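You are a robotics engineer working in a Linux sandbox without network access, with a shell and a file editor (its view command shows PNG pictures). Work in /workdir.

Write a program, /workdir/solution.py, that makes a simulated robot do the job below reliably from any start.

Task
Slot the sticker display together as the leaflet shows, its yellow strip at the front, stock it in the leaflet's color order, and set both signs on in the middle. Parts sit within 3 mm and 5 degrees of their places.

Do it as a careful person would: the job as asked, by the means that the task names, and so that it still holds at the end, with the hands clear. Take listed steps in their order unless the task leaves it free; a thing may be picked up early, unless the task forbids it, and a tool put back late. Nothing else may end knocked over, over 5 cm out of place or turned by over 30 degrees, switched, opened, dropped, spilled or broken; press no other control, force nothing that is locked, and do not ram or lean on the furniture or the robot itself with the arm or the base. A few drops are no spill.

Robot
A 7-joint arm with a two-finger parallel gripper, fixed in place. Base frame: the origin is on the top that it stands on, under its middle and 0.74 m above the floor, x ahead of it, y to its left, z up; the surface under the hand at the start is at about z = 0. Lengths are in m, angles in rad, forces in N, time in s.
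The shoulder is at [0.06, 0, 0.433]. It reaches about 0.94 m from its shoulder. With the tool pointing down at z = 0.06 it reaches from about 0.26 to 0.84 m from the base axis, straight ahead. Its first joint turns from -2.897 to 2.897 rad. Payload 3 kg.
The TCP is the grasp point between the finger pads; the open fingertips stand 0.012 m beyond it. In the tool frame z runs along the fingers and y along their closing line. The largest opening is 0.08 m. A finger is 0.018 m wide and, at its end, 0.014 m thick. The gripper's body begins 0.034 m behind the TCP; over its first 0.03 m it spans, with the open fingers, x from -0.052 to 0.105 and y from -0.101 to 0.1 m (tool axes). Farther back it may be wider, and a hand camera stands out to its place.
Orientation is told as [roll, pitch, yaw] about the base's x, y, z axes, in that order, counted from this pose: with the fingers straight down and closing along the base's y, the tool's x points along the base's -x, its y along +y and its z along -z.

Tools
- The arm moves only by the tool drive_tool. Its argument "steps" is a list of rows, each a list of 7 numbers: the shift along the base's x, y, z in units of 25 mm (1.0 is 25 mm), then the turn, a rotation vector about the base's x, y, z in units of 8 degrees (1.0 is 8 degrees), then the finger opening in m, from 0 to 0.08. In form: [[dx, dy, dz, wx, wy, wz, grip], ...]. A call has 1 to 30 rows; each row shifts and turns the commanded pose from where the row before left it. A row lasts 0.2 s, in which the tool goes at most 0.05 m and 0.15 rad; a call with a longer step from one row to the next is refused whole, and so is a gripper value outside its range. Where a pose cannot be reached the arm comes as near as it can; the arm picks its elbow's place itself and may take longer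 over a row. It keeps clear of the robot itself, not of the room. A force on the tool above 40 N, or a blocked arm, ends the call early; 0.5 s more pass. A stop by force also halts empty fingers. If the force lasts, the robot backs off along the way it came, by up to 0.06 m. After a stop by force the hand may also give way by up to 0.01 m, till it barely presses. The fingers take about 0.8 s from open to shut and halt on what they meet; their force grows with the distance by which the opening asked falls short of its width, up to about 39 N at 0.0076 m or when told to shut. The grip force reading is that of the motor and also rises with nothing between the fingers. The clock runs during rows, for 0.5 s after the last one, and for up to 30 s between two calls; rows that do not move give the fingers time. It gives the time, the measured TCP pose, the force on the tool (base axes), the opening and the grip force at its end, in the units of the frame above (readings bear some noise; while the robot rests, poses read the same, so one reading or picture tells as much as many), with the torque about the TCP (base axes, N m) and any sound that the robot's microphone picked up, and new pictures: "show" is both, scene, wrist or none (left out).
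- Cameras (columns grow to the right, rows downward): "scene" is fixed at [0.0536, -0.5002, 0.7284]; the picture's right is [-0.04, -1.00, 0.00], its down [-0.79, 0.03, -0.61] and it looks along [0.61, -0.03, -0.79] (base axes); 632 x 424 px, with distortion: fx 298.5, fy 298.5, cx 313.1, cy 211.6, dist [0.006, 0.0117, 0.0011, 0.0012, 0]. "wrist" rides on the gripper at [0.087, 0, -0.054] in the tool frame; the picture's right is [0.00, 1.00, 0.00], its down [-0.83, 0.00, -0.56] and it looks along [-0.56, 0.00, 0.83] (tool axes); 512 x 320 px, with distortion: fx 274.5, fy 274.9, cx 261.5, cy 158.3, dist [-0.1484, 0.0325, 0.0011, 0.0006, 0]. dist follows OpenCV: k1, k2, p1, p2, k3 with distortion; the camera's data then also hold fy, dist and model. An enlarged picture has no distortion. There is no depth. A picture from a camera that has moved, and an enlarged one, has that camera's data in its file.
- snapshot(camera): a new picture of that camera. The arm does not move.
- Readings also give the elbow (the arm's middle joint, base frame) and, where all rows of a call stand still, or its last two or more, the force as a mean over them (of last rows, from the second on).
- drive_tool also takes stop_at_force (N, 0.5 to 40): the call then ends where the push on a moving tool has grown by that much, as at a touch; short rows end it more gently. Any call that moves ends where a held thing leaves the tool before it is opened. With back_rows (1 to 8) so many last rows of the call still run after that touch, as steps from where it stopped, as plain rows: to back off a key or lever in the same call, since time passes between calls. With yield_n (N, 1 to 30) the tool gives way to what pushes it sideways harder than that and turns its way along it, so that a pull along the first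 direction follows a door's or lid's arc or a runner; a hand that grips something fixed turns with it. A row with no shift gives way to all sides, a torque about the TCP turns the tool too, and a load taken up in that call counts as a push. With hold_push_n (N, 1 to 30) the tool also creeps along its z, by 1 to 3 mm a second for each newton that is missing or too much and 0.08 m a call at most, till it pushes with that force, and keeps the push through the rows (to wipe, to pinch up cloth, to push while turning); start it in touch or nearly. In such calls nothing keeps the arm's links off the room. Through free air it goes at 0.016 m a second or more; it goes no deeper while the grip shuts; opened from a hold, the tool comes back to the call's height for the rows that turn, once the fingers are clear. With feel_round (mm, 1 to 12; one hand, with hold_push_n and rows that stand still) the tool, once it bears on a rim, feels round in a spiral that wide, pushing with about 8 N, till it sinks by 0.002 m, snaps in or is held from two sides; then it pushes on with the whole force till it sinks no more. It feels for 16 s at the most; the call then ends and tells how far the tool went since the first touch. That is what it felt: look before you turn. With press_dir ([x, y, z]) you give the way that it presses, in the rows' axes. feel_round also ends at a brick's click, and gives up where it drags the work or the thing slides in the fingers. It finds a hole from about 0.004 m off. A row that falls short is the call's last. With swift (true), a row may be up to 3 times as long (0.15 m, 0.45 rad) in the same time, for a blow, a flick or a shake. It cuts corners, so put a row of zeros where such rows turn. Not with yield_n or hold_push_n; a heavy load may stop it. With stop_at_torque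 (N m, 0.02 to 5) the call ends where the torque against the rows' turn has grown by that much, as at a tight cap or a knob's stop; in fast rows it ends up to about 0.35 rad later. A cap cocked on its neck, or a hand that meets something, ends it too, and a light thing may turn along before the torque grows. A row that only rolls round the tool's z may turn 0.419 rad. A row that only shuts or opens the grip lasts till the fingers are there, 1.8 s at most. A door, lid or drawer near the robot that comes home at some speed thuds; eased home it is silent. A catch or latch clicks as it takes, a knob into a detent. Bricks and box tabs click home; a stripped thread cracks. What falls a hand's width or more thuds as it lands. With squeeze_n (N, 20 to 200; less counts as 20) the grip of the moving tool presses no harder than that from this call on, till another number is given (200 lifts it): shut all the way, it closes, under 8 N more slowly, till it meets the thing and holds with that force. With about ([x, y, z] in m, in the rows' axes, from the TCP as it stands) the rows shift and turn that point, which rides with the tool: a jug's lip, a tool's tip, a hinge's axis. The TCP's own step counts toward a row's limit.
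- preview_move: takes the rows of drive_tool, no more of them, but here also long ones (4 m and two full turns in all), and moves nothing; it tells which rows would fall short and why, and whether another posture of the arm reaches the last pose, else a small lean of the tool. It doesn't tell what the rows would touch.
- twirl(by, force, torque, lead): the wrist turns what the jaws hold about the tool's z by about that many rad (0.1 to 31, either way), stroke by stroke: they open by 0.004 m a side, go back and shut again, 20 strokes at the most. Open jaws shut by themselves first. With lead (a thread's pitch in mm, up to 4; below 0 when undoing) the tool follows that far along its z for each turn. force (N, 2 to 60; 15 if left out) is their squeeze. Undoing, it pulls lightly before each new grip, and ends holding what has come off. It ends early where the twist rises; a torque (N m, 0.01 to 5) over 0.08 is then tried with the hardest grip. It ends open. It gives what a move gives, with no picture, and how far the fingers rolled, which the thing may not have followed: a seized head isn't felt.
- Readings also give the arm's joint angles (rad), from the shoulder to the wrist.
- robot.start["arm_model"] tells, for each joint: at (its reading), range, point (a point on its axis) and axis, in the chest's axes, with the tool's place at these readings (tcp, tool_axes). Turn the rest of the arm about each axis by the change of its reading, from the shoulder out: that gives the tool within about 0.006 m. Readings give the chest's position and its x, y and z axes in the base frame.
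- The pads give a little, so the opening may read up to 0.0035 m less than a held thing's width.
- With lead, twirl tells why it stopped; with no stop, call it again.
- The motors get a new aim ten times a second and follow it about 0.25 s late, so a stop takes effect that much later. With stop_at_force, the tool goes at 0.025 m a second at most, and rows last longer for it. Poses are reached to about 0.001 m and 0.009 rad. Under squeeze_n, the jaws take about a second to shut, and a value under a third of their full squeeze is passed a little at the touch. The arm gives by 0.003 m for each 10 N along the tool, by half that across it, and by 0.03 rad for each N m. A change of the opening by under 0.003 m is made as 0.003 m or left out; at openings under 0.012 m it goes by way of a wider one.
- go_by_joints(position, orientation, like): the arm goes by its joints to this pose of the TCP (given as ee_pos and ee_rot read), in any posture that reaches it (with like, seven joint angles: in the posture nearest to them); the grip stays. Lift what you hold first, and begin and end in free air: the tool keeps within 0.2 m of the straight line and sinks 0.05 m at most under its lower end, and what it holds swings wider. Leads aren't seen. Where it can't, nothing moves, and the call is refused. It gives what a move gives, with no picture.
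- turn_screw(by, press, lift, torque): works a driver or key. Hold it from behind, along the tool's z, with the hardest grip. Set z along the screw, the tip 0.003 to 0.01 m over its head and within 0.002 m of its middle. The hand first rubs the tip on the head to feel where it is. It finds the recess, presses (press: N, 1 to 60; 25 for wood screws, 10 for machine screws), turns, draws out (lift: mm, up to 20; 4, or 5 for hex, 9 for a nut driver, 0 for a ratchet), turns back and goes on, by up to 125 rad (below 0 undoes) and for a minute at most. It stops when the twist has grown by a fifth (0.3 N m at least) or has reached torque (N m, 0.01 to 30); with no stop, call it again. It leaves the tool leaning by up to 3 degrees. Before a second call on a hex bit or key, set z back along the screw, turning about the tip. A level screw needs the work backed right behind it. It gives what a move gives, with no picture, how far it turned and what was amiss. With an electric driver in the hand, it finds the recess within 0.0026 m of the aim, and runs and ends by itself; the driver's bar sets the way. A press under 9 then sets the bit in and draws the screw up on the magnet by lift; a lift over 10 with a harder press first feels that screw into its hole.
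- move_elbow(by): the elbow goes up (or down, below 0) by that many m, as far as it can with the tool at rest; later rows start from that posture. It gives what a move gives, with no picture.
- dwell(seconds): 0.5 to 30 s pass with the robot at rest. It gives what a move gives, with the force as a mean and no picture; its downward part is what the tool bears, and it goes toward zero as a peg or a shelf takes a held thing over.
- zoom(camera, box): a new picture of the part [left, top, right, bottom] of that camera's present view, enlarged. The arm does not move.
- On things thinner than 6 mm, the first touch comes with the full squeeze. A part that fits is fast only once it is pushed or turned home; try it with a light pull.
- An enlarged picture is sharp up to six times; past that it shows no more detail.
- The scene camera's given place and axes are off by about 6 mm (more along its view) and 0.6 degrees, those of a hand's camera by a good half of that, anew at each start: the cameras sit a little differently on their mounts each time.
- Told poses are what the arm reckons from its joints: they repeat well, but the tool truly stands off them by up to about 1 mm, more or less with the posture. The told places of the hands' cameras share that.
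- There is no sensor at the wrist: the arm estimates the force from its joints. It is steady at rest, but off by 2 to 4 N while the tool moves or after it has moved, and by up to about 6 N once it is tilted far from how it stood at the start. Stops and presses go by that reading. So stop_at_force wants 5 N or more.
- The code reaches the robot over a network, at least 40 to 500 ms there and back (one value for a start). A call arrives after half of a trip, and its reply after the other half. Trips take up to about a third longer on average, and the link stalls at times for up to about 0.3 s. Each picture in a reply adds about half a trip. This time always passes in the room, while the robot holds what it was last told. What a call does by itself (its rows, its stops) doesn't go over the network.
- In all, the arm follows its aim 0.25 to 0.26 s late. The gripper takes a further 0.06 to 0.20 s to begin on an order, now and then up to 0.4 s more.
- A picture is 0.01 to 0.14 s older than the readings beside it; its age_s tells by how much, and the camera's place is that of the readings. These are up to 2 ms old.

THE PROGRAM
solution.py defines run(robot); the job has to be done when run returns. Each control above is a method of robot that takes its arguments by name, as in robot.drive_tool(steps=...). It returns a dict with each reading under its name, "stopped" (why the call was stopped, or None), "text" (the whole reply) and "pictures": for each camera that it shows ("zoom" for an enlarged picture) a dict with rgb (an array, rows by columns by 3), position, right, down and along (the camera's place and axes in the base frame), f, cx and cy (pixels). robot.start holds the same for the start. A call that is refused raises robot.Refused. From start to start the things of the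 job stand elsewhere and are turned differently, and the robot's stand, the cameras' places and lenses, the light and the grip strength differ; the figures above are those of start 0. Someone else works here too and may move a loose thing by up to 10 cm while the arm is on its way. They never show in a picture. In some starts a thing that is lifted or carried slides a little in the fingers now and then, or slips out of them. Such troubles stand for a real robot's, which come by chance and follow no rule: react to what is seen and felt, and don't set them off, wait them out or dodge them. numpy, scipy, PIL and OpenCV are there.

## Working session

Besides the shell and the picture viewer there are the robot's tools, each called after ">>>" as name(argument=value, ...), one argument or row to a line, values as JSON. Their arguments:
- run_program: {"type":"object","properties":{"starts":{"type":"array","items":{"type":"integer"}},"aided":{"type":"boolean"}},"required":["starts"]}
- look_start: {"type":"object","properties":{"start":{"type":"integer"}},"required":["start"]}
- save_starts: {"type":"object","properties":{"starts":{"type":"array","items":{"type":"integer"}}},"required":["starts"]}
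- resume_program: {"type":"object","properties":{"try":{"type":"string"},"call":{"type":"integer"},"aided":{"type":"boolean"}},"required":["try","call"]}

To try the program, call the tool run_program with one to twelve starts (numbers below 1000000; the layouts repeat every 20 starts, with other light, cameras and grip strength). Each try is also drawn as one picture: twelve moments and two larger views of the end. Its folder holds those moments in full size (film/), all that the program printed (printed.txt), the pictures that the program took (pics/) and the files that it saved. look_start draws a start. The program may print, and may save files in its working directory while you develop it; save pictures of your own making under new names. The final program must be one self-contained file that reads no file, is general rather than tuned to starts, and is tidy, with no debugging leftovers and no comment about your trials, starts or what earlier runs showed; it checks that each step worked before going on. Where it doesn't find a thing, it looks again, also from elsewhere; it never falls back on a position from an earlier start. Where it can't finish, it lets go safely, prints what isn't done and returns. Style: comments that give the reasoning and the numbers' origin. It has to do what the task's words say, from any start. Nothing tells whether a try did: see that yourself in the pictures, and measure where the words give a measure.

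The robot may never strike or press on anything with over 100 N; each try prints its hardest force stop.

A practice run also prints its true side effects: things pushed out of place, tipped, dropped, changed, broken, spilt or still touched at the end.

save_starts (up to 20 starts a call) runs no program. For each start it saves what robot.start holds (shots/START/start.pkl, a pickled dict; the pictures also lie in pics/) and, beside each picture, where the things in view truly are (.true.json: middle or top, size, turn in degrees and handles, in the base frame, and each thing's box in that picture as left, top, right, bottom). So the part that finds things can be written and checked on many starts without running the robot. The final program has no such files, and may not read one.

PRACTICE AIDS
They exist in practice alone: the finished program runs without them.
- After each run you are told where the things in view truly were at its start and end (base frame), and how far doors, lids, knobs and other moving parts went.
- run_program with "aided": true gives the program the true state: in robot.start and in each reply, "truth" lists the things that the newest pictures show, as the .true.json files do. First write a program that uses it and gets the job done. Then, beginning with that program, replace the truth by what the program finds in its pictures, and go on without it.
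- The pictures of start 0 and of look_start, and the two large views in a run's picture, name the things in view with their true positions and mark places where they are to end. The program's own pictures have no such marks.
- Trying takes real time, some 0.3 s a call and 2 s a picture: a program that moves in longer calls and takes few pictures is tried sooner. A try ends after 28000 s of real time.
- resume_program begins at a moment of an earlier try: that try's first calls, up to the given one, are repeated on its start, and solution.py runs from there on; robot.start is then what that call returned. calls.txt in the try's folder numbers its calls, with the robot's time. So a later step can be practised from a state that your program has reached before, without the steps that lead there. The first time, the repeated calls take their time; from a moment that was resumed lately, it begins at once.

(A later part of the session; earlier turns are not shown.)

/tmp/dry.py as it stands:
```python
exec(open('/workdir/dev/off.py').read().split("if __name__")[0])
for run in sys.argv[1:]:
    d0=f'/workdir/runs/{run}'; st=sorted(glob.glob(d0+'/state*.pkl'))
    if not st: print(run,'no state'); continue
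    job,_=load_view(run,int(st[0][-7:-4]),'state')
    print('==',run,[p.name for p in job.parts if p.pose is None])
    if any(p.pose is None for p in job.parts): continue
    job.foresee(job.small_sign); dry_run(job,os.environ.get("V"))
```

```bash
cd /workdir && cat src/60_job*
```

```text
# ----------------------------------------------------------------------------
# The job
# ----------------------------------------------------------------------------

TOUCH = 6           # N; the force reading wanders by up to 4 while the arm moves
SEATED = 0.004      # half the shortest way in (a slot's 8 mm): a part that touches lower than this is home
SLID = 0.0075       # one that stops twice this low, past all rims, is home too: it has slid down between the pads
PATIENCE = 3800     # s, five times what the job takes


class Job(Bench):
    def __init__(self, robot):
        super().__init__(robot)
        self.structure, self.stock, (self.small_sign, header) = frame_parts(), boxes(), signs()
        self.small_sign.carrier, header.carrier = self.structure[4], self.structure[7]
        self.sequence = self.structure + [self.small_sign, *self.stock.values(), header]
        self.parts = list(self.sequence)

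    # ---- keeping track

    def refit(self, part, view):
        """Brings a resting part's pose up to date, if the view bears that out. Returns the merit."""
        before = part.pose
        merit = refine(part, [view], self.backdrop(part), inverse(part.pose) @ frame(part.middle),
                       [0.002, 0.002, 0, 0, 0, 0.03], [0.008, 0.008, 0, 0, 0, 0.12])
        part.pose = part.pose if merit > GOOD else before
        return merit

    def track(self, part, view, exactly=True):
        """Checks a resting part against a view. Returns whether it is there, or None if the view can't tell."""
        if not view.shows(view.project(apply(part.pose, part.shape.corners))).any():
            return None
        match, seen = agreement(part, [view], self.backdrop(part))
        if seen < 0.4:
            return None
        if match > 0.4 and not exactly or self.refit(part, view) > GOOD:
            return True
        return None if match > (0 if exactly else -0.2) else False      # from afar, blur mixes its colours

    def notice(self, view):
        """Checks the loose parts against a view: someone may have moved one, out of sight or into it."""
        for part in self.parts:
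            if part.pose is None or part.placed or part is self.held:
                continue
            distance = np.linalg.norm((part.middle - self.arm.pose[:3, 3])[:2])
            there = self.track(part, view, distance < 0.13)
            # If it has been missed from here before, and was found after all, this view misleads.
            if there is False and np.linalg.norm(view.pose[:3, 3] - part.missed_from) > 0.04:
                part.missed_from = view.pose[:3, 3]
                self.lose(part)
            elif there is None and distance < 0.25:
                if (np.linalg.norm(self.stray_colour(part, [view]) - part.middle, axis=1) < 0.13).sum() > 100:
                    self.seek(part, [view], SURE, part.stances[:1])
        for part in self.parts:
            if part.pose is None:
                self.seek(part, [view], SURE)
        self.bare.add(view, self.things())

    def make_out(self, part, views):
        """Whether these views show the part for sure, or a close look at the two largest patches of its colour."""
        if self.seek(part, views, SURE):
            return True
        spots = self.stray_colour(part, views)
        for _ in range(2):
            if len(spots) < 10:
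                break
            some = spots[::1 + len(spots) // 200]
            company = np.linalg.norm(some[:, None] - some, axis=2) < 0.04
            spot = some[company[company.sum(1).argmax()]].mean(0)
            if self.study(part, spot):
                return True
            spots = spots[np.linalg.norm(spots - spot, axis=1) > 0.08]
        return False

    def find(self, part):
        """Looks round where the part was last seen, then all over the mat."""
        part.may_lie = True
        for azimuth in (0, 120, 240) if part.last_seen is not None else ():
            view = self.look_at(part.last_seen, heading(part.last_seen) / DEG + azimuth, 75, 0.38)
            if view and self.make_out(part, [view]):
                return
        part.last_seen = None
        if not any(self.make_out(part, self.sweep(turned)) for turned in (0, 60)):
            raise Trouble(f"the {part.name} was not found")

    def sight_display(self, view=None):
        """Refits the base together with what is on it, as the arm's reckoning differs from pose to pose.
        Returns False if it had to be searched for."""
        group = [self.base] + [part for part in self.parts if part.placed]
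        seats = [inverse(self.base.pose) @ thing.pose for thing in group]

        def fits(view):
            spread = [0.0015, 0.0015, 0.0005, 0.0005, 0.0005, 0.005]
            return fit(group, [view], self.backdrop(*group), self.base.pose, spread, (5, 3, 2, 2))[0] > 0.5

        if view and fits(view):
            return True
        for azimuth in (90, 30, 150):
            view = self.look_at(self.base.middle, self.facing + azimuth, 70, 0.4)
            if view and fits(view):
                return False
            floor, resting = within(self.base.middle, 0.25, lambda points: self.level), stance(self.base.shape, UPRIGHT)
            merit, pose = search(self.base, [view] if view else [], self.backdrop(*group), [resting], floor)
            if merit > LIKELY:
                for thing, seat in zip(group, seats):
                    thing.pose = levelled(pose, self.base.pose[2, 3]) @ seat
                if fits(view):
                    return False
        raise Trouble("the display is not where it was")

    def sight_held(self, view):
        """Finds how the part sits in the fingers: it can slide and swivel between the pads, but little else."""
        part = self.held
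        merit = refine(part, [view], self.backdrop(part), self.grasp,
                       [0.001, 0.0002, 0.0005, 0.003, 0.008, 0.003], [0.005, 0.0002, 0.005, 0.003, 0.08, 0.003],
                       [shift(z=-drop * MM) @ part.pose for drop in (5, 10, 15)] + part.slides
                       + [self.arm.pose @ turn(EY, swivel * DEG) @ inverse(self.grasp) for swivel in (-5, 5)])
        self.grasp = inverse(part.pose) @ self.arm.pose
        return merit

    def inspect(self, part, views):
        """Whether the views bear out that the part is in its place."""
        before = part.pose
        near, far = [0.001, 0.0007, 0.0005, 0.005, 0.005, 0.01], [0.005, 0.002, 0.005, 0.05, 0.05, 0.03]
        if refine(part, views, self.backdrop(part), frame(part.shape.middle), near, far, part.slides) < GOOD:
            part.pose = before
            return False
        if not part.telltales:      # with its notches or holes the wrong way, it would not have gone down
            self.tell_from_twin(part, views)
        return self.sits_right(part)

    def confirm(self, part, went_well):
        """Checks a part that has just been let go. The view from above may mislead,
        so it is enough only for a part that went straight in."""
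        place, views = self.nearest_place(part), []
        seat = inverse(self.base.pose) @ shift(z=place[2, 3] - part.pose[2, 3]) @ part.pose
        for azimuth in (None, 50, 130):
            view = self.snap() if azimuth is None else self.look_at(part.middle, self.facing + azimuth, 56, 0.26)
            if view and self.sight_display(view):
                views.append(view)
                part.pose = self.base.pose @ seat
                if (went_well or azimuth) and self.inspect(part, views):
                    return True
        part.in_doubt = True
        return False

    def places(self, part, aimed=True):
        """The poses in which the part is in its place: as the hand aims it, or as the leaflet has it."""
        place = self.base.pose @ shift(*(part.place + aimed * part.bias) * MM)
        if part.carrier and part.carrier.placed:    # a rail has some play in its notches
            place = place @ shift(y=apply(inverse(place), apply(part.carrier.pose, part.carrier.shape.size[2] * EZ))[1])
        return [place @ turn(EZ, angle * DEG) for angle in part.turns]

    def nearest_place(self, part, aimed=True):
        return min(self.places(part, aimed), key=lambda place: apart(place, part.pose)[1])

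    def sits_right(self, part):
        """The task allows 3 mm and 5 degrees, and the last look goes by that. A part that has just been set must be
        within four fifths of that of the aim: that leaves room for its neighbour, and for the measure's error."""
        middle, share = frame(part.shape.middle), 1.0 if part.placed else 0.8
        distance, angle = apart(self.nearest_place(part, aimed=not part.placed) @ middle, part.pose @ middle)
        return distance < share * 3 * MM and angle < share * 5 * DEG

    # ---- choosing what to do

    def parking(self, part, rests, needed):
        """Stops on bare mat. If the part has to make room for some hands, it may stay at those that do so."""
        def appeal(spots):
            """Easy reach, room for the hand beside the display and the leaflet, and not by the table's front edge."""
            on_base = apply(inverse(self.base.pose), spots)
            to_leaflet = distances_to_blocks(apply(inverse(self.leaflet.pose), spots), self.leaflet.shape.bounds)
            cost = (3 * np.maximum(0, abs(np.linalg.norm(spots, axis=1) - 0.56) - 0.12)
                    + np.maximum(0, 0.21 - np.linalg.norm(on_base, axis=1)) + 2 * np.maximum(0, 0.11 - to_leaflet)
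                    + 2 * np.maximum(0, -0.07 - on_base[:, 1]))
            if needed:
                nearest = np.min([np.linalg.norm((spots - tool[:3, 3])[:, :2], axis=1) for tool, _ in needed], axis=0)
                cost += 2.5 * np.maximum(0, 0.17 - nearest)
            return -0.2 * cost

        def makes_room(pose):
            points = apply(pose, part.shape.skin[::8])
            return all(distances_to_blocks(apply(inverse(tool), points), hand_blocks(gap)).min() > 0.015
                       and distances_to_wrist(points, tool).min() > 0.01 for tool, gap in needed)

        return [Stop(pose, 0.4 - 10 * merit + 0.5 * apart(pose, part.pose)[0],
                     CARRY_PRICE * (k > 0) if needed is not None and makes_room(pose) else np.inf)
                for k, resting in enumerate(rests)
                for pose, merit in self.bare.free_poses(part.shape, resting, self.things(part), appeal)]

    def in_holders(self, part):
        """Stops on end in the empty holders, for a fallen plate. It is put there leaning, so it settles a known way."""
        ways = [[turn(EZ, yaw) @ turn(axis, share * part.prop_lean * DEG) @ stance(part.shape, on_end)
                 for share in (0.4, 1)] for yaw, axis, on_end in itertools.product((0, np.pi), (EX, -EX), ON_END)]
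        # The sides' holders stand behind the display, where a plate that topples would be out of reach.
        return [Stop(other.holder.pose @ put, 0.5 if other.prop_lean else 3 * CARRY_PRICE, np.inf, "holder",
                     inverse(put) @ settled) for other in self.parts
                for put, settled in ways if other.holder in self.holders and (other.placed or other is part)]

    def plan(self, part, needed=None, pinned=()):
        """The next carry toward getting the part to its place, or only out of the way of some needed hands.
        It may be that of a neighbour that has to make room first. None if there is no way."""
        grasps = part.grasps
        if self.held:
            grasps = [self.held_by._replace(tool=self.grasp, width=self.held_gap + 0.001, roll=0)]
        stops = [Stop(place, 0, 0, "home") for place in self.places(part)] if needed is None else []
        carry = stops and Chains(self, part, grasps, stops, []).first_carry()
        if carry and carry.price < 2 * CARRY_PRICE:     # no longer chain can be cheaper
            return carry
        stops += self.parking(part, [UPRIGHT] if part.upright else part.rests, needed)
        if part.prop_lean and not part.upright and needed is None:
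            stops += self.in_holders(part)
        carry = self.first_of_chain(part, grasps, stops, needed, pinned)
        # Makeshifts are for what has fallen. Rather than use one on a standing box, the hand finds a way round it.
        in_the_way = needed is not None and part in self.stock.values()
        if carry or self.held or part.upright and (in_the_way or not part.may_lie):
            return carry
        if part.upright and (carry := self.first_of_chain(part, grasps + rolled(grasps), stops, needed, pinned)):
            return carry
        # No grasp fits it squarely as it leans there. Let go on bare mat, it will lie flat.
        # If it is propped up, the fingertips may reach lower than it does.
        raised = shift(z=np.clip(part.bottom - self.level, 0, 0.015))
        stops = [stop._replace(kind="dump", pose=raised @ stop.pose)
                 for stop in self.parking(part, [frame(axes=part.pose[:3, :3])], needed or [])]
        grasps = rough_grasps(part, self.floor(part.middle), self.base.pose[:3, 0])
        return self.first_of_chain(part, grasps, stops, needed, pinned)

    def foresee(self, part):
        """Notes whether the finished frame would leave the hand less than 5 mm to spare at this part."""
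        poses = {other: other.pose for other in self.parts if other is not part}
        for other in poses:
            other.pose = self.places(other)[0] if other in self.structure else None
        carry = part.pose is not None and self.plan(part, [], pinned=self.structure)
        part.shut_in = not (carry and carry.room > 0.005)
        for other, pose in poses.items():
            other.pose = pose

    def next_carry(self, wanted):
        """A sign that would be shut in is fetched out after the steps, once no part of the frame is in the way."""
        sign = self.small_sign
        early = sign.shut_in and sign.pose is not None and wanted in self.structure[2:] and self.plan(sign, [])
        return early if early and early.part not in self.structure else self.plan(wanted)

    def first_of_chain(self, part, grasps, stops, needed, pinned):
        """Pinned parts stay where they are: they wait for this one, or can't be moved."""
        pinned = [*pinned, part]
        while grasps and stops:
            loose = [] if self.held or len(pinned) > 3 else [p for p in self.parts if not (p.placed or p in pinned)]
            carry = Chains(self, part, grasps, stops, loose).first_carry()
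            if not carry or not carry.blockers:
                return carry
            if first := self.plan(carry.blockers[0], (needed or []) + carry.hands, pinned):
                return first
            pinned.append(carry.blockers[0])
        return None

    # ---- taking and putting

    @contextlib.contextmanager
    def trying(self, part, grasp):
        """If a step toward this grasp goes wrong, the part gets a close look, and later plans shun the like."""
        tool = grasp.over(part.pose)
        try:
            yield
        except Trouble:
            self.mishaps.append(tool)
            part.in_doubt = True
            raise

    def make_sure_of(self, part):
        if part.pose is not None and part.in_doubt:
            spot = part.middle
            if np.linalg.norm(spot - self.base.middle) < 0.15:      # what went wrong there may have moved the display
                self.sight_display()
            if not self.study(part, spot):
                part.last_seen = spot
        if part.pose is None:
            self.find(part)
        if part.in_doubt and not self.study(part, part.middle):
            raise Trouble(f"the {part.name} could not be made out")

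    def approach(self, wanted):
        """Looks from above the grasp till the plan stands, and returns its first carry.
        None if the part turns out to be in its place."""
        self.unwind()
        for attempt in range(7):
            for part in self.parts:
                # What has gone from sight may now stand in the hand's way.
                if part is wanted or part.pose is None and part.last_seen is not None:
                    self.make_sure_of(part)
            if self.sits_right(wanted):
                return None
            carry = self.next_carry(wanted)
            if carry is None:
                wanted.in_doubt = True
                raise Trouble(f"there is no way to grip the {wanted.name}")
            if carry.part.in_doubt:
                self.make_sure_of(carry.part)
                continue
            over = self.aloft(carry.grasp.over(carry.part.pose, 0.02))
            distance, angle = apart(self.arm.pose, over)
            self.arm.grip = carry.opening
            if attempt and distance < 0.03 and angle < 0.3:
                return carry
            with self.trying(carry.part, carry.grasp):
                self.travel(over)
            self.notice(self.snap())
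        raise Trouble(f"the {wanted.name} does not keep still")

    def close_in(self, part, grasp):
        """Comes down till the fingertips are just over the part, and looks once more."""
        near = grasp.over(part.pose, 0.02)
        wary = {} if part.upright else {"pace": 0.005, "stop_at_force": 2 * TOUCH}      # its pose is less sure
        with self.trying(part, grasp):
            self.move(self.column(near, (self.arm.pose - near)[2, 3])[::-1] + [near], **{"pace": 0.03, **wary})
        view = self.snap()
        if agreement(part, [view], self.backdrop(part))[1] > 0.4 and self.refit(part, view) < POOR:
            part.in_doubt = True
        distance, angle = apart(near, grasp.over(part.pose, 0.02))
        if part.in_doubt or distance > 0.004 or angle > 4 * DEG:
            raise Trouble("it is not where it was seen")

    def take(self, part, grasp):
        """Grips the part and lifts it."""
        arm, tool = self.arm, grasp.over(part.pose)
        with self.trying(part, grasp):
            self.move([grasp.over(part.pose, 0.015), shift(z=grasp.feel) @ tool], pace=0.005, stop_at_force=2 * TOUCH)
            if grasp.feel:
                arm.follow([shift(z=-grasp.feel) @ tool], pace=0.001, stop_at_force=TOUCH)
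            arm.set_grip(0.0, squeeze_n=200 if part.firm else 20)       # no limit, or the least that the gripper offers
            if not max(grasp.width - 0.0045, 0.0006) < arm.gap < grasp.width + 0.002:
                raise Trouble(f"the fingers closed to {arm.gap / MM:.0f} mm")
        # The pads centre the part and square it; the rest of the hand's error stays in the grasp.
        self.grasp = grasp.tool @ twist(untwist(inverse(tool) @ arm.pose) * [1, 0, 1, 0, 1, 0])
        self.held, self.held_by, self.held_gap, self.taken_from = part, grasp, arm.gap, part.pose
        part.shut_in = False
        self.move(self.column(arm.pose, 0.02), pace=0.008)
        # What stands by itself is better put back than carried with half the pads off it.
        if not (part.holder or part.carrier):
            self.sight_held(self.snap())
            if apart(self.grasp, grasp.tool)[0] > 0.007:
                self.set_down(self.taken_from, grasp.gap)
                raise Trouble("it slid in the fingers")

    def hover(self, pose):
        """Holds the part at this pose. Returns a view of what is below, and whether it shows the part for certain."""
        arm, over = self.arm, pose @ self.grasp
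        if np.linalg.norm((arm.pose - over)[:2, 3]) < 0.01 and apart(arm.pose, over)[1] < 0.2:
            self.move([shift(z=max(0, (over - arm.pose)[2, 3])) @ arm.commanded, over], pace=0.01)
        else:
            self.travel(over)
        view = self.snap()
        return view, self.sight_held(view) > POOR

    def beside(self, goal, offsets):
        """The goal, moved by these frames about its own origin and along the display's axes."""
        site = frame(goal[:3, 3], self.base.pose[:3, :3])
        return site @ offsets @ inverse(site) @ goal

    def lower(self, goal, way, aside=(0, 0, 0), landed_at=None):
        """Brings the held part down a way, so many mm aside, till it touches. If it has landed on something, it is
        lifted off that first. Returns how far it is above the goal."""
        lift, touched = ([], []) if landed_at is None else ([shift(z=0.002) @ self.arm.commanded], [landed_at / MM])
        path = self.beside(goal, shift(*np.multiply(aside, MM)) @ way.frames(touched)) @ self.grasp
        self.arm.follow([*lift, *path], pace=0.005, stop_at_force=TOUCH)
        self.check_hold()
        return (self.held.pose - goal)[2, 3]

    def work_in(self, goal, way, slid=0.0):
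        """The tightest fits leave 0.4 mm a side, and the arm's aim has steps of 1 mm. So a part that lands on a rim
        is tried a little to one side. Returns how far it stayed above the goal: at first, and in the end."""
        aside, nudges = np.zeros(3), [sign * nudge for nudge in way.nudges for sign in (1, -1)]
        first = height = self.lower(goal, way)
        # A stop where there is no rim may be the force reading's own doing.
        tries = [aside] * int(min(abs(height / MM - rim) for rim in way.rims) > 2.5) + nudges
        while height > SEATED and tries:
            before, nudge = height, tries.pop(0)
            height = self.lower(goal, way, aside + nudge, height)
            if height < before - 0.003:     # past one rim, on to the next
                aside, tries = aside + nudge, list(nudges)
            elif height < min(slid, (min(way.rims) - 2.5) * MM):
                return first, 0.0
        return first, height

    def insert(self, part, goal):
        """Brings the held part home, with a look before each round of tries. Returns whether it went straight in."""
        seat = inverse(self.base.pose) @ goal
        for attempt in range(3):
            view, seen = self.hover(self.beside(self.base.pose @ seat, shift(z=0.012) @ part.way.frames()[0]))
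            if not seen:
                raise Trouble("it is not seen in the fingers")
            if self.sight_display(view):
                first, last = self.work_in(self.nearest_place(part), part.way, SLID)
                if last <= SEATED:
                    return abs(first) < 0.0015 and not attempt
        self.mishaps.append(self.base.pose @ seat @ self.grasp)
        raise Trouble(f"the {part.name} does not go in")

    def set_down(self, goal, gap, way=STRAIGHT_DOWN):
        """Lowers the held part to a pose on the floor. It settles there, however it sat in the fingers."""
        part = self.held
        if not len(way.nudges):
            self.lower(goal, way)
        elif self.work_in(goal, way)[1] > SEATED:
            self.mishaps.append(goal @ self.grasp)
            raise Trouble("it does not go into the holder")
        self.let_go(gap)
        part.pose = goal

    def let_go(self, gap):
        leaving, self.held = self.held_by.leaving(self.held.pose), None
        self.arm.set_grip(gap)
        off = leaving @ self.arm.commanded
        self.move([off] + self.column(off, 0.06), pace=0.015)

    def advance(self, wanted):
        """One carry toward getting this part into its place."""
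        carry = self.approach(wanted)
        if carry is None:
            wanted.placed = True
            return
        part, grasp, goal, kind = carry.part, carry.grasp, carry.stop.pose, carry.stop.kind
        self.close_in(part, grasp)
        self.take(part, grasp)
        if kind == "home":
            went_well = self.insert(part, goal)
            self.let_go(grasp.gap)
            part.placed = self.confirm(part, went_well)
        else:
            view, seen = self.hover(shift(z=0.03) @ goal)
            self.notice(view)
            self.set_down(goal, grasp.gap, INTO_HOLDER if kind == "holder" else STRAIGHT_DOWN)
            part.in_doubt = kind != "mat" or not seen
            if kind == "dump":      # a setback, or it might go on for ever
                raise Trouble("it cannot be gripped squarely")

    def recover(self):
        """After a step that failed: leaves the hand empty and in free air."""
        arm = self.arm
        if not self.held:
            arm.set_grip(max(arm.grip, arm.gap + 0.008, 0.0122))
        arm.follow(self.column(arm.commanded, (self.aloft(arm.pose) - arm.pose)[2, 3]), pace=0.015)
        self.check_hold()
        if self.held:
            carry = self.plan(self.held, needed=[])
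            goal = carry.stop.pose if carry else self.taken_from
            self.travel(shift(z=0.03) @ goal @ self.grasp)
            self.held.in_doubt = True
            self.set_down(goal, max(self.held_gap + 0.01, 0.0122))

    def see_to(self, part):
        """Tries till the part is in its place, or ten tries have gone wrong."""
        reason, setbacks = "it does not sit right", 0
        for _ in range(20):
            if part.placed or setbacks == 10:
                break
            if self.arm.reading["time_s"] > PATIENCE:
                raise Trouble("the job takes too long")
            try:
                if self.held:
                    self.recover()
                self.advance(part)
            except Trouble as trouble:
                reason, setbacks = str(trouble), setbacks + 1
                with contextlib.suppress(Trouble):
                    self.recover()
        if not part.placed:
            print(f"The {part.name} is given up for now: {reason}.")

    def review(self):
        """Looks the whole display over from two sides. A part in doubt gets views of its own."""
        views = [self.look_at(self.around(0, 0, 0.05), self.facing + azimuth, 56, 0.3) for azimuth in (55, 125)]
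        views = [view for view in views if view and self.sight_display(view)]
        for part in self.parts:
            if part.placed and views and agreement(part, views, self.backdrop(part))[1] > 0.4:
                before = part.pose
                if self.inspect(part, views) or self.confirm(part, False):
                    continue
                if part in self.structure:      # the rest pins it by now
                    part.pose = before
                    print(f"The {part.name} may be out of its place.")
                else:
                    part.placed = False

    def prepare(self):
        """Finds everything, and lists the parts in the order of the leaflet's steps."""
        views = self.survey()
        self.find_parts(views)
        self.foresee(self.small_sign)
        order = self.read_leaflet()
        self.sequence[9:-1] = [assign(self.stock[order[row, column]], row, column)
                               for row in range(3) for column in (2, 1, 0)]

    def assemble(self):
        for part in self.sequence:
            self.see_to(part)
            if part in self.structure and not part.placed:      # all that follows rests on it
                return
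        self.review()
        for part in self.sequence:
            self.see_to(part)

    def withdraw(self):
        with contextlib.suppress(Trouble):
            self.recover()
        with contextlib.suppress(Trouble):
            if self.held:       # there was no way to bare mat, so it goes straight down till it touches
                self.set_down(shift(z=self.level - self.held.bottom) @ self.held.pose, self.held_by.gap)
            self.travel(self.aloft(self.arm.pose, 0.1))


def run(robot):
    job = Job(robot)
    try:
        job.prepare()
        job.assemble()
    except Trouble as trouble:
        print(f"Stopped: {trouble}.")
    job.withdraw()
    left = [part.name for part in job.sequence if not part.placed]
    print("Not in place: " + ", ".join(left) + "." if left else "The display is built, stocked and signed.")
```

```bash
cd /workdir && cat dev/hooks.py; cat dev/cfg.json; echo; cat dev/off.py; cat /tmp/d20.sh; ls dev; ls runs/058_start248/pics | head -40
```

```text
# ---- dev hooks (not part of the final program)
import time as _time, pickle as _pickle, traceback as _tb, os as _os, json as _json
_CFG = _json.load(open('/workdir/dev/cfg.json'))
_CFG.update(_CFG.get('per', {}).get(_os.getcwd().split('start')[-1], {}))
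_LOG = open("log.txt", "w"); _JOINTS = open("joints.txt", "w")
_S = dict(n=0, truth=[], job=None, t0=_time.time(), k=0, sim=0)
class _Stop(BaseException): pass
def log(*a):
    print(f"[{_S['n']:3d} {_S['sim']:4.0f}s]", *a, file=_LOG, flush=True)
def _f(v, k=1000, d=1):
    return "(" + " ".join(f"{x*k:.{d}f}" for x in np.ravel(v)) + ")"
def _six(T):
    s = untwist(T); return _f(s[:3]) + _f(s[3:], 1 / DEG)
class _Robot:
    def __init__(self, r, start): self.r = r; self.start = start; self.Refused = r.Refused
    def __getattr__(self, name):
        fn = getattr(self.r, name)
        def call(**kw):
            if _time.time() - _S['t0'] > _CFG['real']: raise _Stop('watchdog')
            if _S['n'] - _S.get('n0', 0) >= _CFG.get('calls', 1e9): raise _Stop('calls')
            out = fn(**kw); _S['n'] += 1; _S['sim'] = out.get('time_s', _S['sim'])
            if out.get('truth'): _S['truth'] = out['truth']
            if name == 'drive_tool':
                _S['text'] = out['text']
                if out['stopped'] and 'stop_at_force' not in kw or out['stopped'] and 'force' not in str(out['stopped']) and 'touch' not in str(out['stopped']): log('STOPPED', out['stopped'], '|', out['text'][:300].replace('\n', ' '))
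            for line in out.get('text', '').split('\n'):
                if 'sound' in line.lower() or 'heard' in line.lower(): log('SOUND', line)
                if 'leant' in line or 'struck' in line or 'outside' in line: log('LEANT', line, out.get('joint angles'))
            if 'joint angles' in out: print(_S['n'], *out['joint angles'], file=_JOINTS, flush=True)
            return out
        return call
def _wrap(cls, name, after=None, before=None):
    fn = getattr(cls, name)
    def w(self, *a, **k):
        ctx = before(self, *a, **k) if before else None
        try: out = fn(self, *a, **k)
        except Trouble as e:
            if not getattr(e, 'logged', 0):
                log('TROUBLE in', name, ':', e); e.logged = 1
                if 'short' in str(e): log('   goal', _f(a[0][-1][:3, 3]) if name == 'move' else '', 'text', _S['text'].replace('\n', ' ')[:900])
            raise
        if after: after(self, ctx, out, *a, **k)
        return out
    setattr(cls, name, w)
def _state(self):
    return dict(gap=self.arm.gap, error=self.camera.error, gain=self.camera.gain, hand=self.arm.pose, reading={k: v for k, v in self.arm.reading.items() if k in ('ee_pos', 'ee_rot', 'finger_gap', 'time_s', 'joint angles')},
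                things={t.name: t.pose for t in self.backdrop() + [self.mat] if t.name != 'holder'}, holders=[(t.shape.size[0], t.pose) for t in self.holders], owners={p.name: p.holder.pose for p in self.parts if p.holder in self.holders}, may_lie=[p.name for p in self.parts if p.may_lie], held_by=self.held_by and tuple(self.held_by), placed=[p.name for p in self.parts if p.placed],
                held=self.held and self.held.name, bare=self.bare.votes.astype(np.float16), grasp=self.grasp, truth=_S['truth'], mount=self.mount, offset=self.arm.offset, held_gap=self.held_gap, taken_from=self.taken_from,
                sequence=[p.name for p in self.sequence], doubt=[p.name for p in self.parts if p.in_doubt], mishaps=self.mishaps, aim=self.arm.aim, last_seen={p.name: p.last_seen for p in self.parts}, grip=self.arm.grip, ceiling=self.unseen)
def _restore(job, d):
    job.by = {t.name: t for t in job.parts + [job.base, job.leaflet, job.mat, job.table, job.pedestal]}
    for name, pose in d['things'].items(): job.by[name].pose = pose
    job.holders = []
    if job.mat.pose is not None: job.level = job.mat.pose[2, 3]
    owners = d.get('owners') or {p.name: P for p, (l, P) in zip(sorted([p for p in job.parts if p.holder], key=lambda part: -len(part.shape.specks) * part.shape.speck_area), d['holders'])}
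    for n, P in owners.items(): job.by[n].holder.pose = P; job.holders.append(job.by[n].holder)
    for n in d.get('may_lie', []): job.by[n].may_lie = True
    job.held_by = d.get('held_by') and Grasp(*d['held_by'])
    for name in d['placed']: job.by[name].placed = True
    job.held = job.by[d['held']] if d['held'] else None; job.grasp = d['grasp']; job.held_gap = d.get('held_gap', d['gap']); job.taken_from = d.get('taken_from')
    job.camera.error, job.camera.gain, job.unseen = d['error'], d['gain'], d.get('ceiling', 0.135)
    job.mount, job.arm.offset, job.arm.grip = d.get('mount', job.mount), d.get('offset', np.zeros(3)), d.get('grip', OPEN)
    job.bare.votes = d['bare'].astype(float)
    if 'sequence' in d: job.sequence = [job.by[n] for n in d['sequence']]
    for i, p in enumerate(job.sequence[9:-1]): assign(p, i // 3, 2 - i % 3)
    for n in d.get('doubt', []): job.by[n].in_doubt = True
    job.mishaps = list(d.get('mishaps', []))
    for n, v in d.get('last_seen', {}).items(): job.by[n].last_seen = v
def _dump(self, view, name):
    _pickle.dump(dict(_state(self), rgb=view.rgb.astype(np.uint8), told=view.told, f=view.f, centre=view.centre), open(f"{name}{_S['n']:03d}.pkl", "wb"))
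_wrap(Bench, 'snap', lambda self, ctx, view, *a, **k: _dump(self, view, 'view'))
def _true(self, part):
    key = {'side': 'side', 'rail': 'rail', 'box': part.name.split()[0]}.get(part.name.split()[1], part.name.split()[0])
    L = _S['truth'] if isinstance(_S['truth'], list) else _S['truth'].get('things', [])
    L = [t for t in L if key in t['name'] and 'centre' in t]
    if not L or part.pose is None: return ''
    t = min(L, key=lambda t: np.linalg.norm(t['centre'] - part.middle))
    return ' TRUE-est ' + _f(self.base.pose[:3, :3].T @ (t['centre'] - part.middle), d=0) + ' tilt %s/%.0f' % (t.get('tilt'), np.arccos(np.clip(part.pose[2, 2], -1, 1)) / DEG) + ' yaw %.0f' % ((t['yaw'] - heading(part.pose[:3, 0]) / DEG + 45) % 90 - 45)
def _track(self, before, out, part, view, *a):
    if out is False or (out and (apart(before, part.pose)[0] > 0.003 or apart(before, part.pose)[1] > 0.05)):
        log('  track', part.name, out, 'merit %.2f' % _S.get('merit', 0), _six(inverse(before) @ part.pose), _true(self, part))
_wrap(Job, 'track', _track, lambda self, part, view, *a: part.pose)
_refine = refine
def refine(*a):
    _S['merit'] = _refine(*a); return _S['merit']
_fit = fit
def fit(*a, **k):
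    out = _fit(*a, **k); _S['share'] = out[0]; return out
_wrap(Bench, 'seek', lambda self, c, out, part, *a, **k: _S.get('started') and log('  seek', part.name, out, out and _f(part.middle), _true(self, part)))
def _sd(self, before, out, view=None):
    d = apart(before, self.base.pose)
    if not out or _S['share'] < 0.8 or d[0] > 0.0007 or d[1] > 0.004: log('  display', out, 'share %.2f' % _S['share'], _six(inverse(before) @ self.base.pose))
_wrap(Job, 'sight_display', _sd, lambda self, view=None: self.base.pose)
def _sh(self, before, out, view):
    log('  held merit %.2f' % out, _six(inverse(before) @ self.grasp), 'gap %.1f' % (self.arm.gap * 1000), _true(self, self.held))
    if _CFG.get('scene') and self.held:
        v = View(self.robot.start['pictures']['scene'], Camera()); u = v.project(self.held.middle)
        u = np.clip(u, (66, 44), (566, 380)); box = [int(x) for x in np.r_[u - (66, 44), u + (66, 44)]]
        _dump(self, View(self.robot.zoom(camera='scene', box=box)['pictures']['zoom'], Camera()), 'scene')
_wrap(Job, 'sight_held', _sh, lambda self, view: self.grasp)
def _lower(self, c, out, goal, *a):
    T = inverse(self.base.pose); r = self.arm.reading
    log('  lower h=%.1f' % (out * 1000), 'off', _f((T[:3, :3] @ (self.held.pose[:3, 3] - goal[:3, 3]))[:2]), 'F', _f(T[:3, :3] @ r['contact_force'], 1, 0), '' if r['stopped'] else 'free', 'LIMIT' if 'limit' in str(r['stopped']) else '')
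_wrap(Job, 'lower', _lower)
def _take(self, c, out, part, grasp):
    log('  took', part.name, _f(grasp.tool[:3, 3], d=0), 'w %.0f open %.0f gap %.1f lean %.0f roll %.0f price %.2f' % (grasp.width * 1000, _S['carry'].opening * 1000, self.arm.gap * 1000, lean_of(self.arm.pose) / DEG, grasp.roll / DEG, _S['carry'].price), 'r %.2f' % np.linalg.norm(self.arm.pose[:2, 3]), c)
def _pre(self, part):
    _S['started'] = 1; log(part.name.upper(), 'real %.0f cpu %.0f j3 %.1f' % (_time.time() - _S['t0'], _time.process_time(), self.arm.reading['joint angles'][2]))
    _pickle.dump(_state(self), open(f"state{_S['n']:03d}.pkl", "wb"))
    if _CFG.get('until', '-') in part.name: raise _Stop('until')
_wrap(Job, 'take', _take, lambda self, part, plan: _true(self, part))
_wrap(Job, 'advance', None, _pre)
_wrap(Job, 'approach', lambda self, c, out, w: (_S.update(carry=out), out is None and log('  already in place')))
_wrap(Job, 'set_down', lambda self, c, out, goal, *a: log('  parked at', _f(apply(inverse(self.base.pose), goal[:3, 3]), d=0), 'up', goal[2, :3].round(1)))
_wrap(Bench, 'lose', None, lambda self, part: log('  LOST', part.name))
_wrap(Arm, 'unwind', lambda self, c, out: log('  unwound', c, self.reading['joint angles']), lambda self: self.reading['joint angles'])
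def _insp(self, c, out, part, views):
    m = frame(part.shape.middle); d = apart(self.nearest_place(part) @ m, part.pose @ m)
    log('  inspect', part.name, 'ok' if out else 'BAD', len(views), 'merit %.2f %.1f mm %.1f deg' % (_S['merit'], d[0] * 1000, d[1] / DEG), _f(apply(inverse(self.base.pose), part.pose[:3, 3]) - np.array(part.place) * MM), _true(self, part))
_wrap(Job, 'inspect', _insp)
def _refit(self, before, out, part, view):
    if part is _S.get('taking'):
        log('  last look %.2f' % out, _six(inverse(before) @ part.pose), _true(self, part))
_wrap(Job, 'refit', _refit, lambda self, part, view: part.pose)
_wrap(Job, 'close_in', lambda *a: _S.update(taking=None), lambda self, part, plan: _S.update(taking=part))
_mbv = merit_by_view
def merit_by_view(*a):
    out = _mbv(*a); _S.setdefault('finds', []).append(round(float(out), 2)); return out
_wrap(Bench, 'judge', lambda self, c, out, part, *a: log('  STUDIED', part.name, out, _S['finds'], out and ('at ' + _f(apply(inverse(self.base.pose), part.middle), d=0) + ' up %s' % part.pose[2, :3].round(2)), _true(self, part)), lambda self, *a: _S.update(finds=[], merit=0))
_wrap(Job, 'recover', None, lambda self: (_S.update(taking=None), log('  RECOVER', self.held and self.held.name)))
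_wrap(Job, 'review', None, lambda self: log('REVIEW'))
_wrap(Job, 'plan', lambda self, c, out, part, *a, **k: (_time.process_time() - c > 2 or not out) and log('  plan', part.name, 'cpu %.1f' % (_time.process_time() - c), out and out.part.name), lambda *a, **k: _time.process_time())
for _n in ('insert', 'hover', 'travel', 'move', 'find', 'make_sure_of'): _wrap(Job, _n)
# drops on purpose: cfg "drops": {part name or "box": share of the carry}
_travel = Job.travel
def _dropping(self, goal):
    want = _CFG.get('drops', {}); key = self.held and next((k for k in want if k in self.held.name and _S.setdefault('dropped', []).count(k) < want[k] and self.held.name not in _S['dropped']), None)
    if key:
        _S['dropped'] += list({key, self.held.name}); path = self.route(goal); rng = np.random.default_rng(_S['n'])
        k = int(len(path) * rng.uniform(*_CFG.get('where', (0.15, 0.7)))); self.arm.follow(path[:k + 1], pace=0.03); g = self.arm.grip
        self.arm.grip = self.arm.gap + 0.004; self.arm.follow(path[k + 1:k + 3] or path[-1:], pace=0.03); self.arm.set_grip(g)
        log('  DROPPED ON PURPOSE', self.held.name, 'from %.0f mm' % ((self.underside(self.arm.pose) - self.level) * 1000)); self.check_hold()
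    _travel(self, goal)
Job.travel = _dropping
_see_to = Job.see_to
Job.see_to = lambda self, part: None if _CFG.get('skip', '-') in part.name else _see_to(self, part)
_run = run
def run(robot):
    start = robot.start
    if 'arm_model' not in start or start['time_s'] > 1:
        def _when(folder, n): return float([l for l in open(f'{folder}/calls.txt') if l.split()[0] == str(n)][0].split()[1])
        folder, n = min(_CFG['resume'], key=lambda r: abs(_when(*r) - start['time_s'])); _S['n'] = n; _S['n0'] = n
        log('RESUMED', folder, n, start.get('time_s'), start.get('joint angles'))
        start = _pickle.load(open(f'{folder}/start.pkl', 'rb'))
        f = f'{folder}/state{n:03d}.pkl'
        d = _pickle.load(open(f if _os.path.exists(f) else f'{folder}/view{n:03d}.pkl', 'rb'))
        def prepare(job):
            _S['started'] = 1; _restore(job, d); job.arm.read(robot.start if 'ee_pos' in robot.start else dict(start, **d['reading'])); job.arm.aim = job.arm.told
            if _CFG.get('exp'): exec(open(_CFG['exp']).read(), dict(globals(), job=job)); raise _Stop('exp')
        Job.prepare = prepare
    _pickle.dump(start, open('start.pkl', 'wb')); log('CFG', _os.getcwd(), _CFG.get('drops'))
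    try: _run(_Robot(robot, start))
    except _Stop as e: log('STOP', e)
    except Exception: log(_tb.format_exc()); raise
    log('END real %.0f' % (_time.time() - _S['t0']))
{"real":600,"scene":0,"calls":50,"exp":"/tmp/exp_release.py","resume":[["/workdir/runs/054_start227",185]]}

# offline helpers: load solution + a saved view as a Job
import sys, os, pickle, glob, time
sys.path.insert(0,'/workdir/dev')
exec(''.join(open(f).read() for f in sorted(glob.glob('/workdir/src/*.py'))))
from util import save
class FakeRobot:
    def __init__(s,start): s.start=start
_h=open('/workdir/dev/hooks.py').read(); exec(_h[_h.index('def _restore'):_h.index('def _dump')])
def load_view(run,n=None,kind='view'):
    d0=glob.glob(f'/workdir/runs/{run}')[0]
    f=sorted(glob.glob(d0+'/view*.pkl'))[-1] if n is None else f'{d0}/{kind}{n:03d}.pkl'
    d=pickle.load(open(f,'rb'))
    st=d0+'/start.pkl'
    job=Job(FakeRobot(pickle.load(open(st if os.path.exists(st) else f"/workdir/shots/{int(d0.split('start')[-1])%20}/start.pkl",'rb'))))
    _restore(job,d); H=d['hand']
    job.arm.read(dict(job.arm.reading,finger_gap=d['gap'])); job.arm.pose=job.arm.aim=H; job.truth=d['truth']
    if 'rgb' not in d: return job,None
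    T=d['told']
    view=View(dict(rgb=d['rgb'],position=T[:3,3],right=T[:3,0],down=T[:3,1],along=T[:3,2],f=d['f'],cx=d['centre'][0],cy=d['centre'][1]),job.camera if kind=='view' else Camera(),Thing('hand',fingers_shape(round(d['gap']/MM*2)/2),H))
    return job,view
def draw(view,things,scale=2):
    im=np.clip(view.rgb,0,255).astype(np.uint8); im=cv2.resize(im,None,fx=scale,fy=scale,interpolation=cv2.INTER_CUBIC)
    for t in things:
        P,sl,off=edge_offsets(view,t,[o for o in things if o is not t],2)
        for q,o in zip((view.project(P)+.5)*scale-.5,off): cv2.circle(im,tuple(int(x) for x in np.round(q)),0,(0,255,0) if abs(o)<0.8 else (255,0,255),-1)
    return np.ascontiguousarray(im[::-1,::-1])
def dry_run(job,verbose=True,only=None):
    for w in job.sequence if only is None else [job.by[only]]:
        for k in range(12):
            if w.placed: break
            t=time.time(); c=job.next_carry(w)
            if not c:
                print('   FAIL',w.name,'r %.2f'%np.linalg.norm(w.middle[:2]),f3(apply(inverse(job.base.pose),w.middle),d=0),'t %.1f'%(time.time()-t)); w.pose=job.places(w)[0]; w.placed=True; break
            part,last,goal=c.part,c.stop.kind=='home',c.stop.pose
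            l=lean_of(c.grasp.over(part.pose))/DEG
            if verbose or not last or c.price>4.5 or time.time()-t>2: print('  ',w.name,'|',part.name if part is not w else '','' if last else c.stop.kind.upper()+f3(apply(inverse(job.base.pose),goal[:3,3]),d=0)+str(goal[2,:3].round(1)),f3(c.grasp.tool[:3,3],d=0),'w %.0f'%(c.grasp.width*1000),'lean %.0f %.0f'%(l,lean_of(goal@c.grasp.tool)/DEG),'roll %.0f'%(c.grasp.roll/DEG),'price %.2f open %.0f t %.1f'%(c.price-3,c.opening*1000,time.time()-t))
            if not part.carrier and not part.holder:
                cells=np.argwhere(np.isfinite(job.bare.votes)); job.bare.votes[tuple(cells[np.linalg.norm(job.bare.points(cells)-part.middle*[1,1,0],axis=1)<0.045].T)]=1
            part.pose=goal; part.placed=last; part.shut_in=False
        else: print('   LOOP',w.name)
def f3(v,k=1000,d=1): return "("+" ".join(f"{x*k:.{d}f}" for x in np.ravel(v))+")"
def six(T):
    s=untwist(T); return f3(s[:3])+f3(s[3:],1/DEG)
if __name__=='__main__':
    # off.py run scale cols n n n : overlays with the poses known at the next saved view
    run,scale,cols=sys.argv[1],int(sys.argv[2]),int(sys.argv[3]); ims=[]
    for n in sys.argv[4:]:
        job,view=load_view(run,int(n)); ims.append(draw(view,job.things(),scale) if scale>1 else np.ascontiguousarray(view.rgb.astype(np.uint8)[::-1,::-1]))
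        cv2.putText(ims[-1],n,(4,14),0,0.5,(255,0,255),1)
    save('a',ims,cols)
set -- $(cat /tmp/R20)
python3 /tmp/dry.py ${@:1:10} > /tmp/d_a.txt 2>&1 & python3 /tmp/dry.py ${@:11:10} > /tmp/d_b.txt 2>&1; wait; cat /tmp/d_a.txt /tmp/d_b.txt > /tmp/d.txt; /tmp/c.sh /tmp/d.txt
after.sh
cfg.json
dims.py
ed.py
ends.py
ex1.py
ex2.py
ex3.py
ex4.py
gains.pkl
gains.py
geom_old.py
hooks.py
lib0.py
mont.py
off.py
replay.py
samples.pkl
samples.py
slides.py
strip.py
sum.sh
tries.py
util.py
vis.py
000_scene.json
000_scene.png
000_wrist.json
000_wrist.png
001_zoom.json
001_zoom.png
003_zoom.json
003_zoom.png
007_zoom.json
007_zoom.png
009_zoom.json
009_zoom.png
012_zoom.json
012_zoom.png
015_zoom.json
015_zoom.png
018_zoom.json
018_zoom.png
020_zoom.json
020_zoom.png
023_zoom.json
023_zoom.png
026_zoom.json
026_zoom.png
029_zoom.json
029_zoom.png
034_zoom.json
034_zoom.png
036_zoom.json
036_zoom.png
045_zoom.json
045_zoom.png
048_zoom.json
048_zoom.png
052_zoom.json
052_zoom.png
056_zoom.json
056_zoom.png
059_zoom.json
059_zoom.png
```

```bash
cd /workdir && grep -n "^def \|^class " src/30_vision*; sed -n '/^def agreement/,$p' src/30_vision*; sed -n '/^def table_shape/,/^def /p;/^def mat_shape/,/^def /p;/^def step_shape/,/^def /p' src/20_kit*
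```

```text
26:def tint(rgb):
33:def colour_misfit(rgb, shades, gain):
47:def likeness_tables(gain):
60:class Thing:
95:class Camera:
103:class View:
160:class Evidence:
201:def climb(evidence, poses, pivot, spread, rounds=12, tries=40):
217:def edge_offsets(view, thing, others, reach):
259:def fit(group, views, others, pivot, spread, reaches=(4, 3, 2, 2), loose_camera=None, fingers=False):
298:def agreement(thing, views, others):
305:def merit_by_view(thing, pose, views, others):
319:def refine(thing, views, others, pivot, near, far, hints=()):
340:def guesses(evidence, stance, floor, slack, count, tumbled):
368:def search(thing, views, others, stances, floor, slack=0.003, lean=0.0, tumbled=False):
def agreement(thing, views, others):
    """How well the colours bear out a thing's pose (-1 to 1), and how many times over it is seen.
    Where it stands before something of its own colour, that counts half."""
    sums = np.array([Evidence(view, thing.shape, others).weigh(thing.pose[None], 400)[:, 0] for view in views])
    return (sums[:, 0] + 0.5 * sums[:, 3]).sum() / max(sums[:, 1].sum(), 1e-9), (sums[:, 1] / sums[:, 2]).sum()


def merit_by_view(thing, pose, views, others):
    """A pose's merit in close views. Each may shift it by the millimetre that the arm errs from pose to pose."""
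    merits = []
    for view in views:
        trial = Thing(thing.name, thing.shape, pose)
        share, _ = fit([trial], [view], others, frame(trial.middle), [0.0005] * 3 + [0.002] * 3, (4, 2, 2))
        match, seen = agreement(trial, [view], others)
        merits.append(np.array([share + match, 1]) * (seen + 1e-6))
    return np.divide(*sum(merits))


Trial = collections.namedtuple("Trial", "score merit pose")


def refine(thing, views, others, pivot, near, far, hints=()):
    """Brings a pose up to date, and returns its merit (agreement plus share of edges). The pivot is in the
    thing's frame. The pose should be right within the near spread. If the pictures leave a doubt, the hints (other
    poses) are tried, and colour leads the way over the far spread; but one view says little about depth, so
    such a find has to be clearly better."""
    def tried(pose, spread, handicap):
        thing.pose = pose
        share, weakest = fit([thing], views, others, pose @ pivot, spread, (6, 4, 3, 2) if handicap else (5, 3, 2, 2))
        merit = agreement(thing, views, others)[0] + share
        return Trial(merit + weakest - handicap if merit > 1.1 or not handicap else 0, merit, thing.pose)

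    before = thing.pose
    trials = [tried(before, near, 0)]
    if trials[0].score < 2.3:
        evidence = [Evidence(view, thing.shape, others) for view in views]
        starts = [*hints, climb(evidence, before[None], pivot, np.array(far), 16)[0]]
        trials += [tried(pose, np.maximum(near, 0.4 * np.array(far)), 0.45) for pose in starts]
    _, merit, thing.pose = max(trials, key=lambda trial: trial.score)
    return merit


def guesses(evidence, stance, floor, slack, count, tumbled):
    """Poses that lay some level edge of the shape along some bit of the outline of its colour."""
    rng, shape = np.random.default_rng(0), evidence[0].shape
    places, ways = apply(stance, shape.edges[:, 0]), shape.edges[:, 1] @ stance[:3, :3].T
    level = np.nonzero((abs(ways[:, 2]) < 0.01) & ~shape.edges[:, 4].any(1))[0]
    outlines = []
    for e in evidence:
        patch = cv2.morphologyEx((e.votes[0] > 0.1).astype(np.uint8), cv2.MORPH_OPEN, np.ones((2, 2), np.uint8))
        lines = [c[:, 0] for c in cv2.findContours(patch, cv2.RETR_LIST, cv2.CHAIN_APPROX_NONE)[0] if len(c) > 24]
        chords = np.concatenate([np.c_[c, np.roll(c, 14, 0)] for c in lines] + [np.zeros((0, 4))]).reshape(-1, 2, 2)
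        chords = chords[e.view.shows(chords, 2).all(1) & np.isfinite(floor(e.view.on_level(chords[:, 0], 0.03)))]
        outlines += [(e.view, chords)] if len(chords) else []
    poses = [np.zeros((0, 4, 4))]
    for view, chords in outlines:
        n = count // len(outlines)
        edge, chord = rng.choice(level, n), rng.choice(chords, n)
        underside = floor(view.on_level(chord[:, 0], 0.01 + places[edge, 2])) + rng.uniform(-slack, slack, n)
        a, b = (view.on_level(chord[:, k], np.nan_to_num(underside) + places[edge, 2]) for k in (0, 1))
        yaw = heading((b - a).T) - heading(ways[edge].T) + np.pi * rng.integers(2, size=n)
        turned = twist(np.outer(yaw, [0, 0, 0, 0, 0, 1]))
        if tumbled:     # two turns leave the edge on its line in the picture: about itself, and in the rays' plane
            for axis in (b - a, np.cross(b - a, a - view.pose[:3, 3])):
                turned = twist(np.c_[np.zeros((n, 3)), unit(axis) * rng.uniform(-45, 45, (n, 1)) * DEG]) @ turned
        turned[:, :3, 3] = (a + b) / 2 - np.einsum("nij,nj->ni", turned[:, :3, :3], places[edge])
        poses.append(turned[abs(turned[:, 2, 3] - floor(turned[:, :3, 3])) <= slack] @ stance)
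    return np.concatenate(poses)


def search(thing, views, others, stances, floor, slack=0.003, lean=0.0, tumbled=False):
    """Looks for a thing that rests in one of these stances: exactly, leaning by about so much round its x,
    or tumbled any way from there. floor(points) gives the height of its underside there, give or take the slack,
    and nan where it can't be. Returns (merit, pose) of the best find."""
    shape, finds = thing.shape, [(0.0, None)]
    evidence = [Evidence(view, shape, others) for view in views]
    for stance in stances if views else ():
        poses = guesses(evidence, stance, floor, slack, 9000 if tumbled else 3000, tumbled)
        votes = sum(e.weigh(poses, 64)[0] for e in evidence) if len(poses) else np.zeros(0)
        order = np.argsort(-votes)
        poses = poses[order[votes[order] > 0.5 * votes.max(initial=0)]]
        x, y, z = np.ptp(apply(stance, shape.corners), axis=0)
        pivot = inverse(stance) @ shift(z=z / 2 * tumbled)
        tilts = 0.015 / np.maximum([y, x], z) if tumbled else np.array([lean, 0])
        rough = np.r_[0.003 + 0.05 * x, 0.003 + 0.05 * y, 0.005 if tumbled else 0.001, tilts, 0.008 / max(x, y)]
        fine = np.r_[0.003, 0.003, min(slack, 0.008), np.minimum(tilts, 0.05) + 0.004, 0.05]
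        # Colour alone may favour a look-alike, so the three best places each get to show their edges.
        for _ in range(3):
            if not len(poses) or max(merit for merit, _ in finds) > 1.5:
                break
            offsets = apply(stance @ inverse(poses[0]), poses[:, :3, :3] @ shape.middle + poses[:, :3, 3])
            here = (abs(offsets[:, :2]) < 0.015 + 0.25 * np.array([x, y])).all(1)
            watching = [e for e in evidence if e.weigh(poses[:1], 32)[1].any()]
            if watching:
                pose = climb(watching, poses[here][:30 if tumbled else 10], pivot, rough, 20 if tumbled else 12)[0]
                trial = Thing(thing.name, shape, pose)
                share, _ = fit([trial], [e.view for e in watching], others, pose @ pivot, fine)
                sums = np.array([e.weigh(trial.pose[None], 400)[:, 0] for e in watching])
                # It must be seen, rest on the floor, and not borrow the edges of a known thing of its shape.
                if ((sums[:, 1] / sums[:, 2]).sum() > 0.4 and abs(trial.bottom - floor(trial.middle)) < 2.3 * slack
                        and all(np.linalg.norm(other.middle - trial.middle) > 0.004 for other in others)):
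                    finds.append((sums[:, 0].sum() / sums[:, 1].sum() + share, trial.pose))
            poses = poses[~here]
    return max(finds, key=lambda find: find[0])


def step_shape(height):
    shape = Shape("wood").block((-70.75, -11.85, 0), (70.75, 11.85, height))
    for x in (-45, 45):
        shape.mark(circle((x, 0, 0), 3.5), -EZ, "", -1).mark(circle((x, 0, height), 3.5), EZ, "", -1)
    return shape


def side_shape():
def mat_shape():
    return Shape("mat", 100.0).block((-380, -180, -1), (380, 180, 0))


def table_shape():
def table_shape():
    """The wood round the mat, in the mat's frame."""
    shape = Shape("wood", 1e5)
    for side in (-1, 1):
        shape.solid(corners_of((side * 378, -2000, -2), (side * 2000, 2000, -1)))
        shape.solid(corners_of((-2000, side * 178, -2), (2000, side * 2000, -1)))
    return shape


def pedestal_shape():
```

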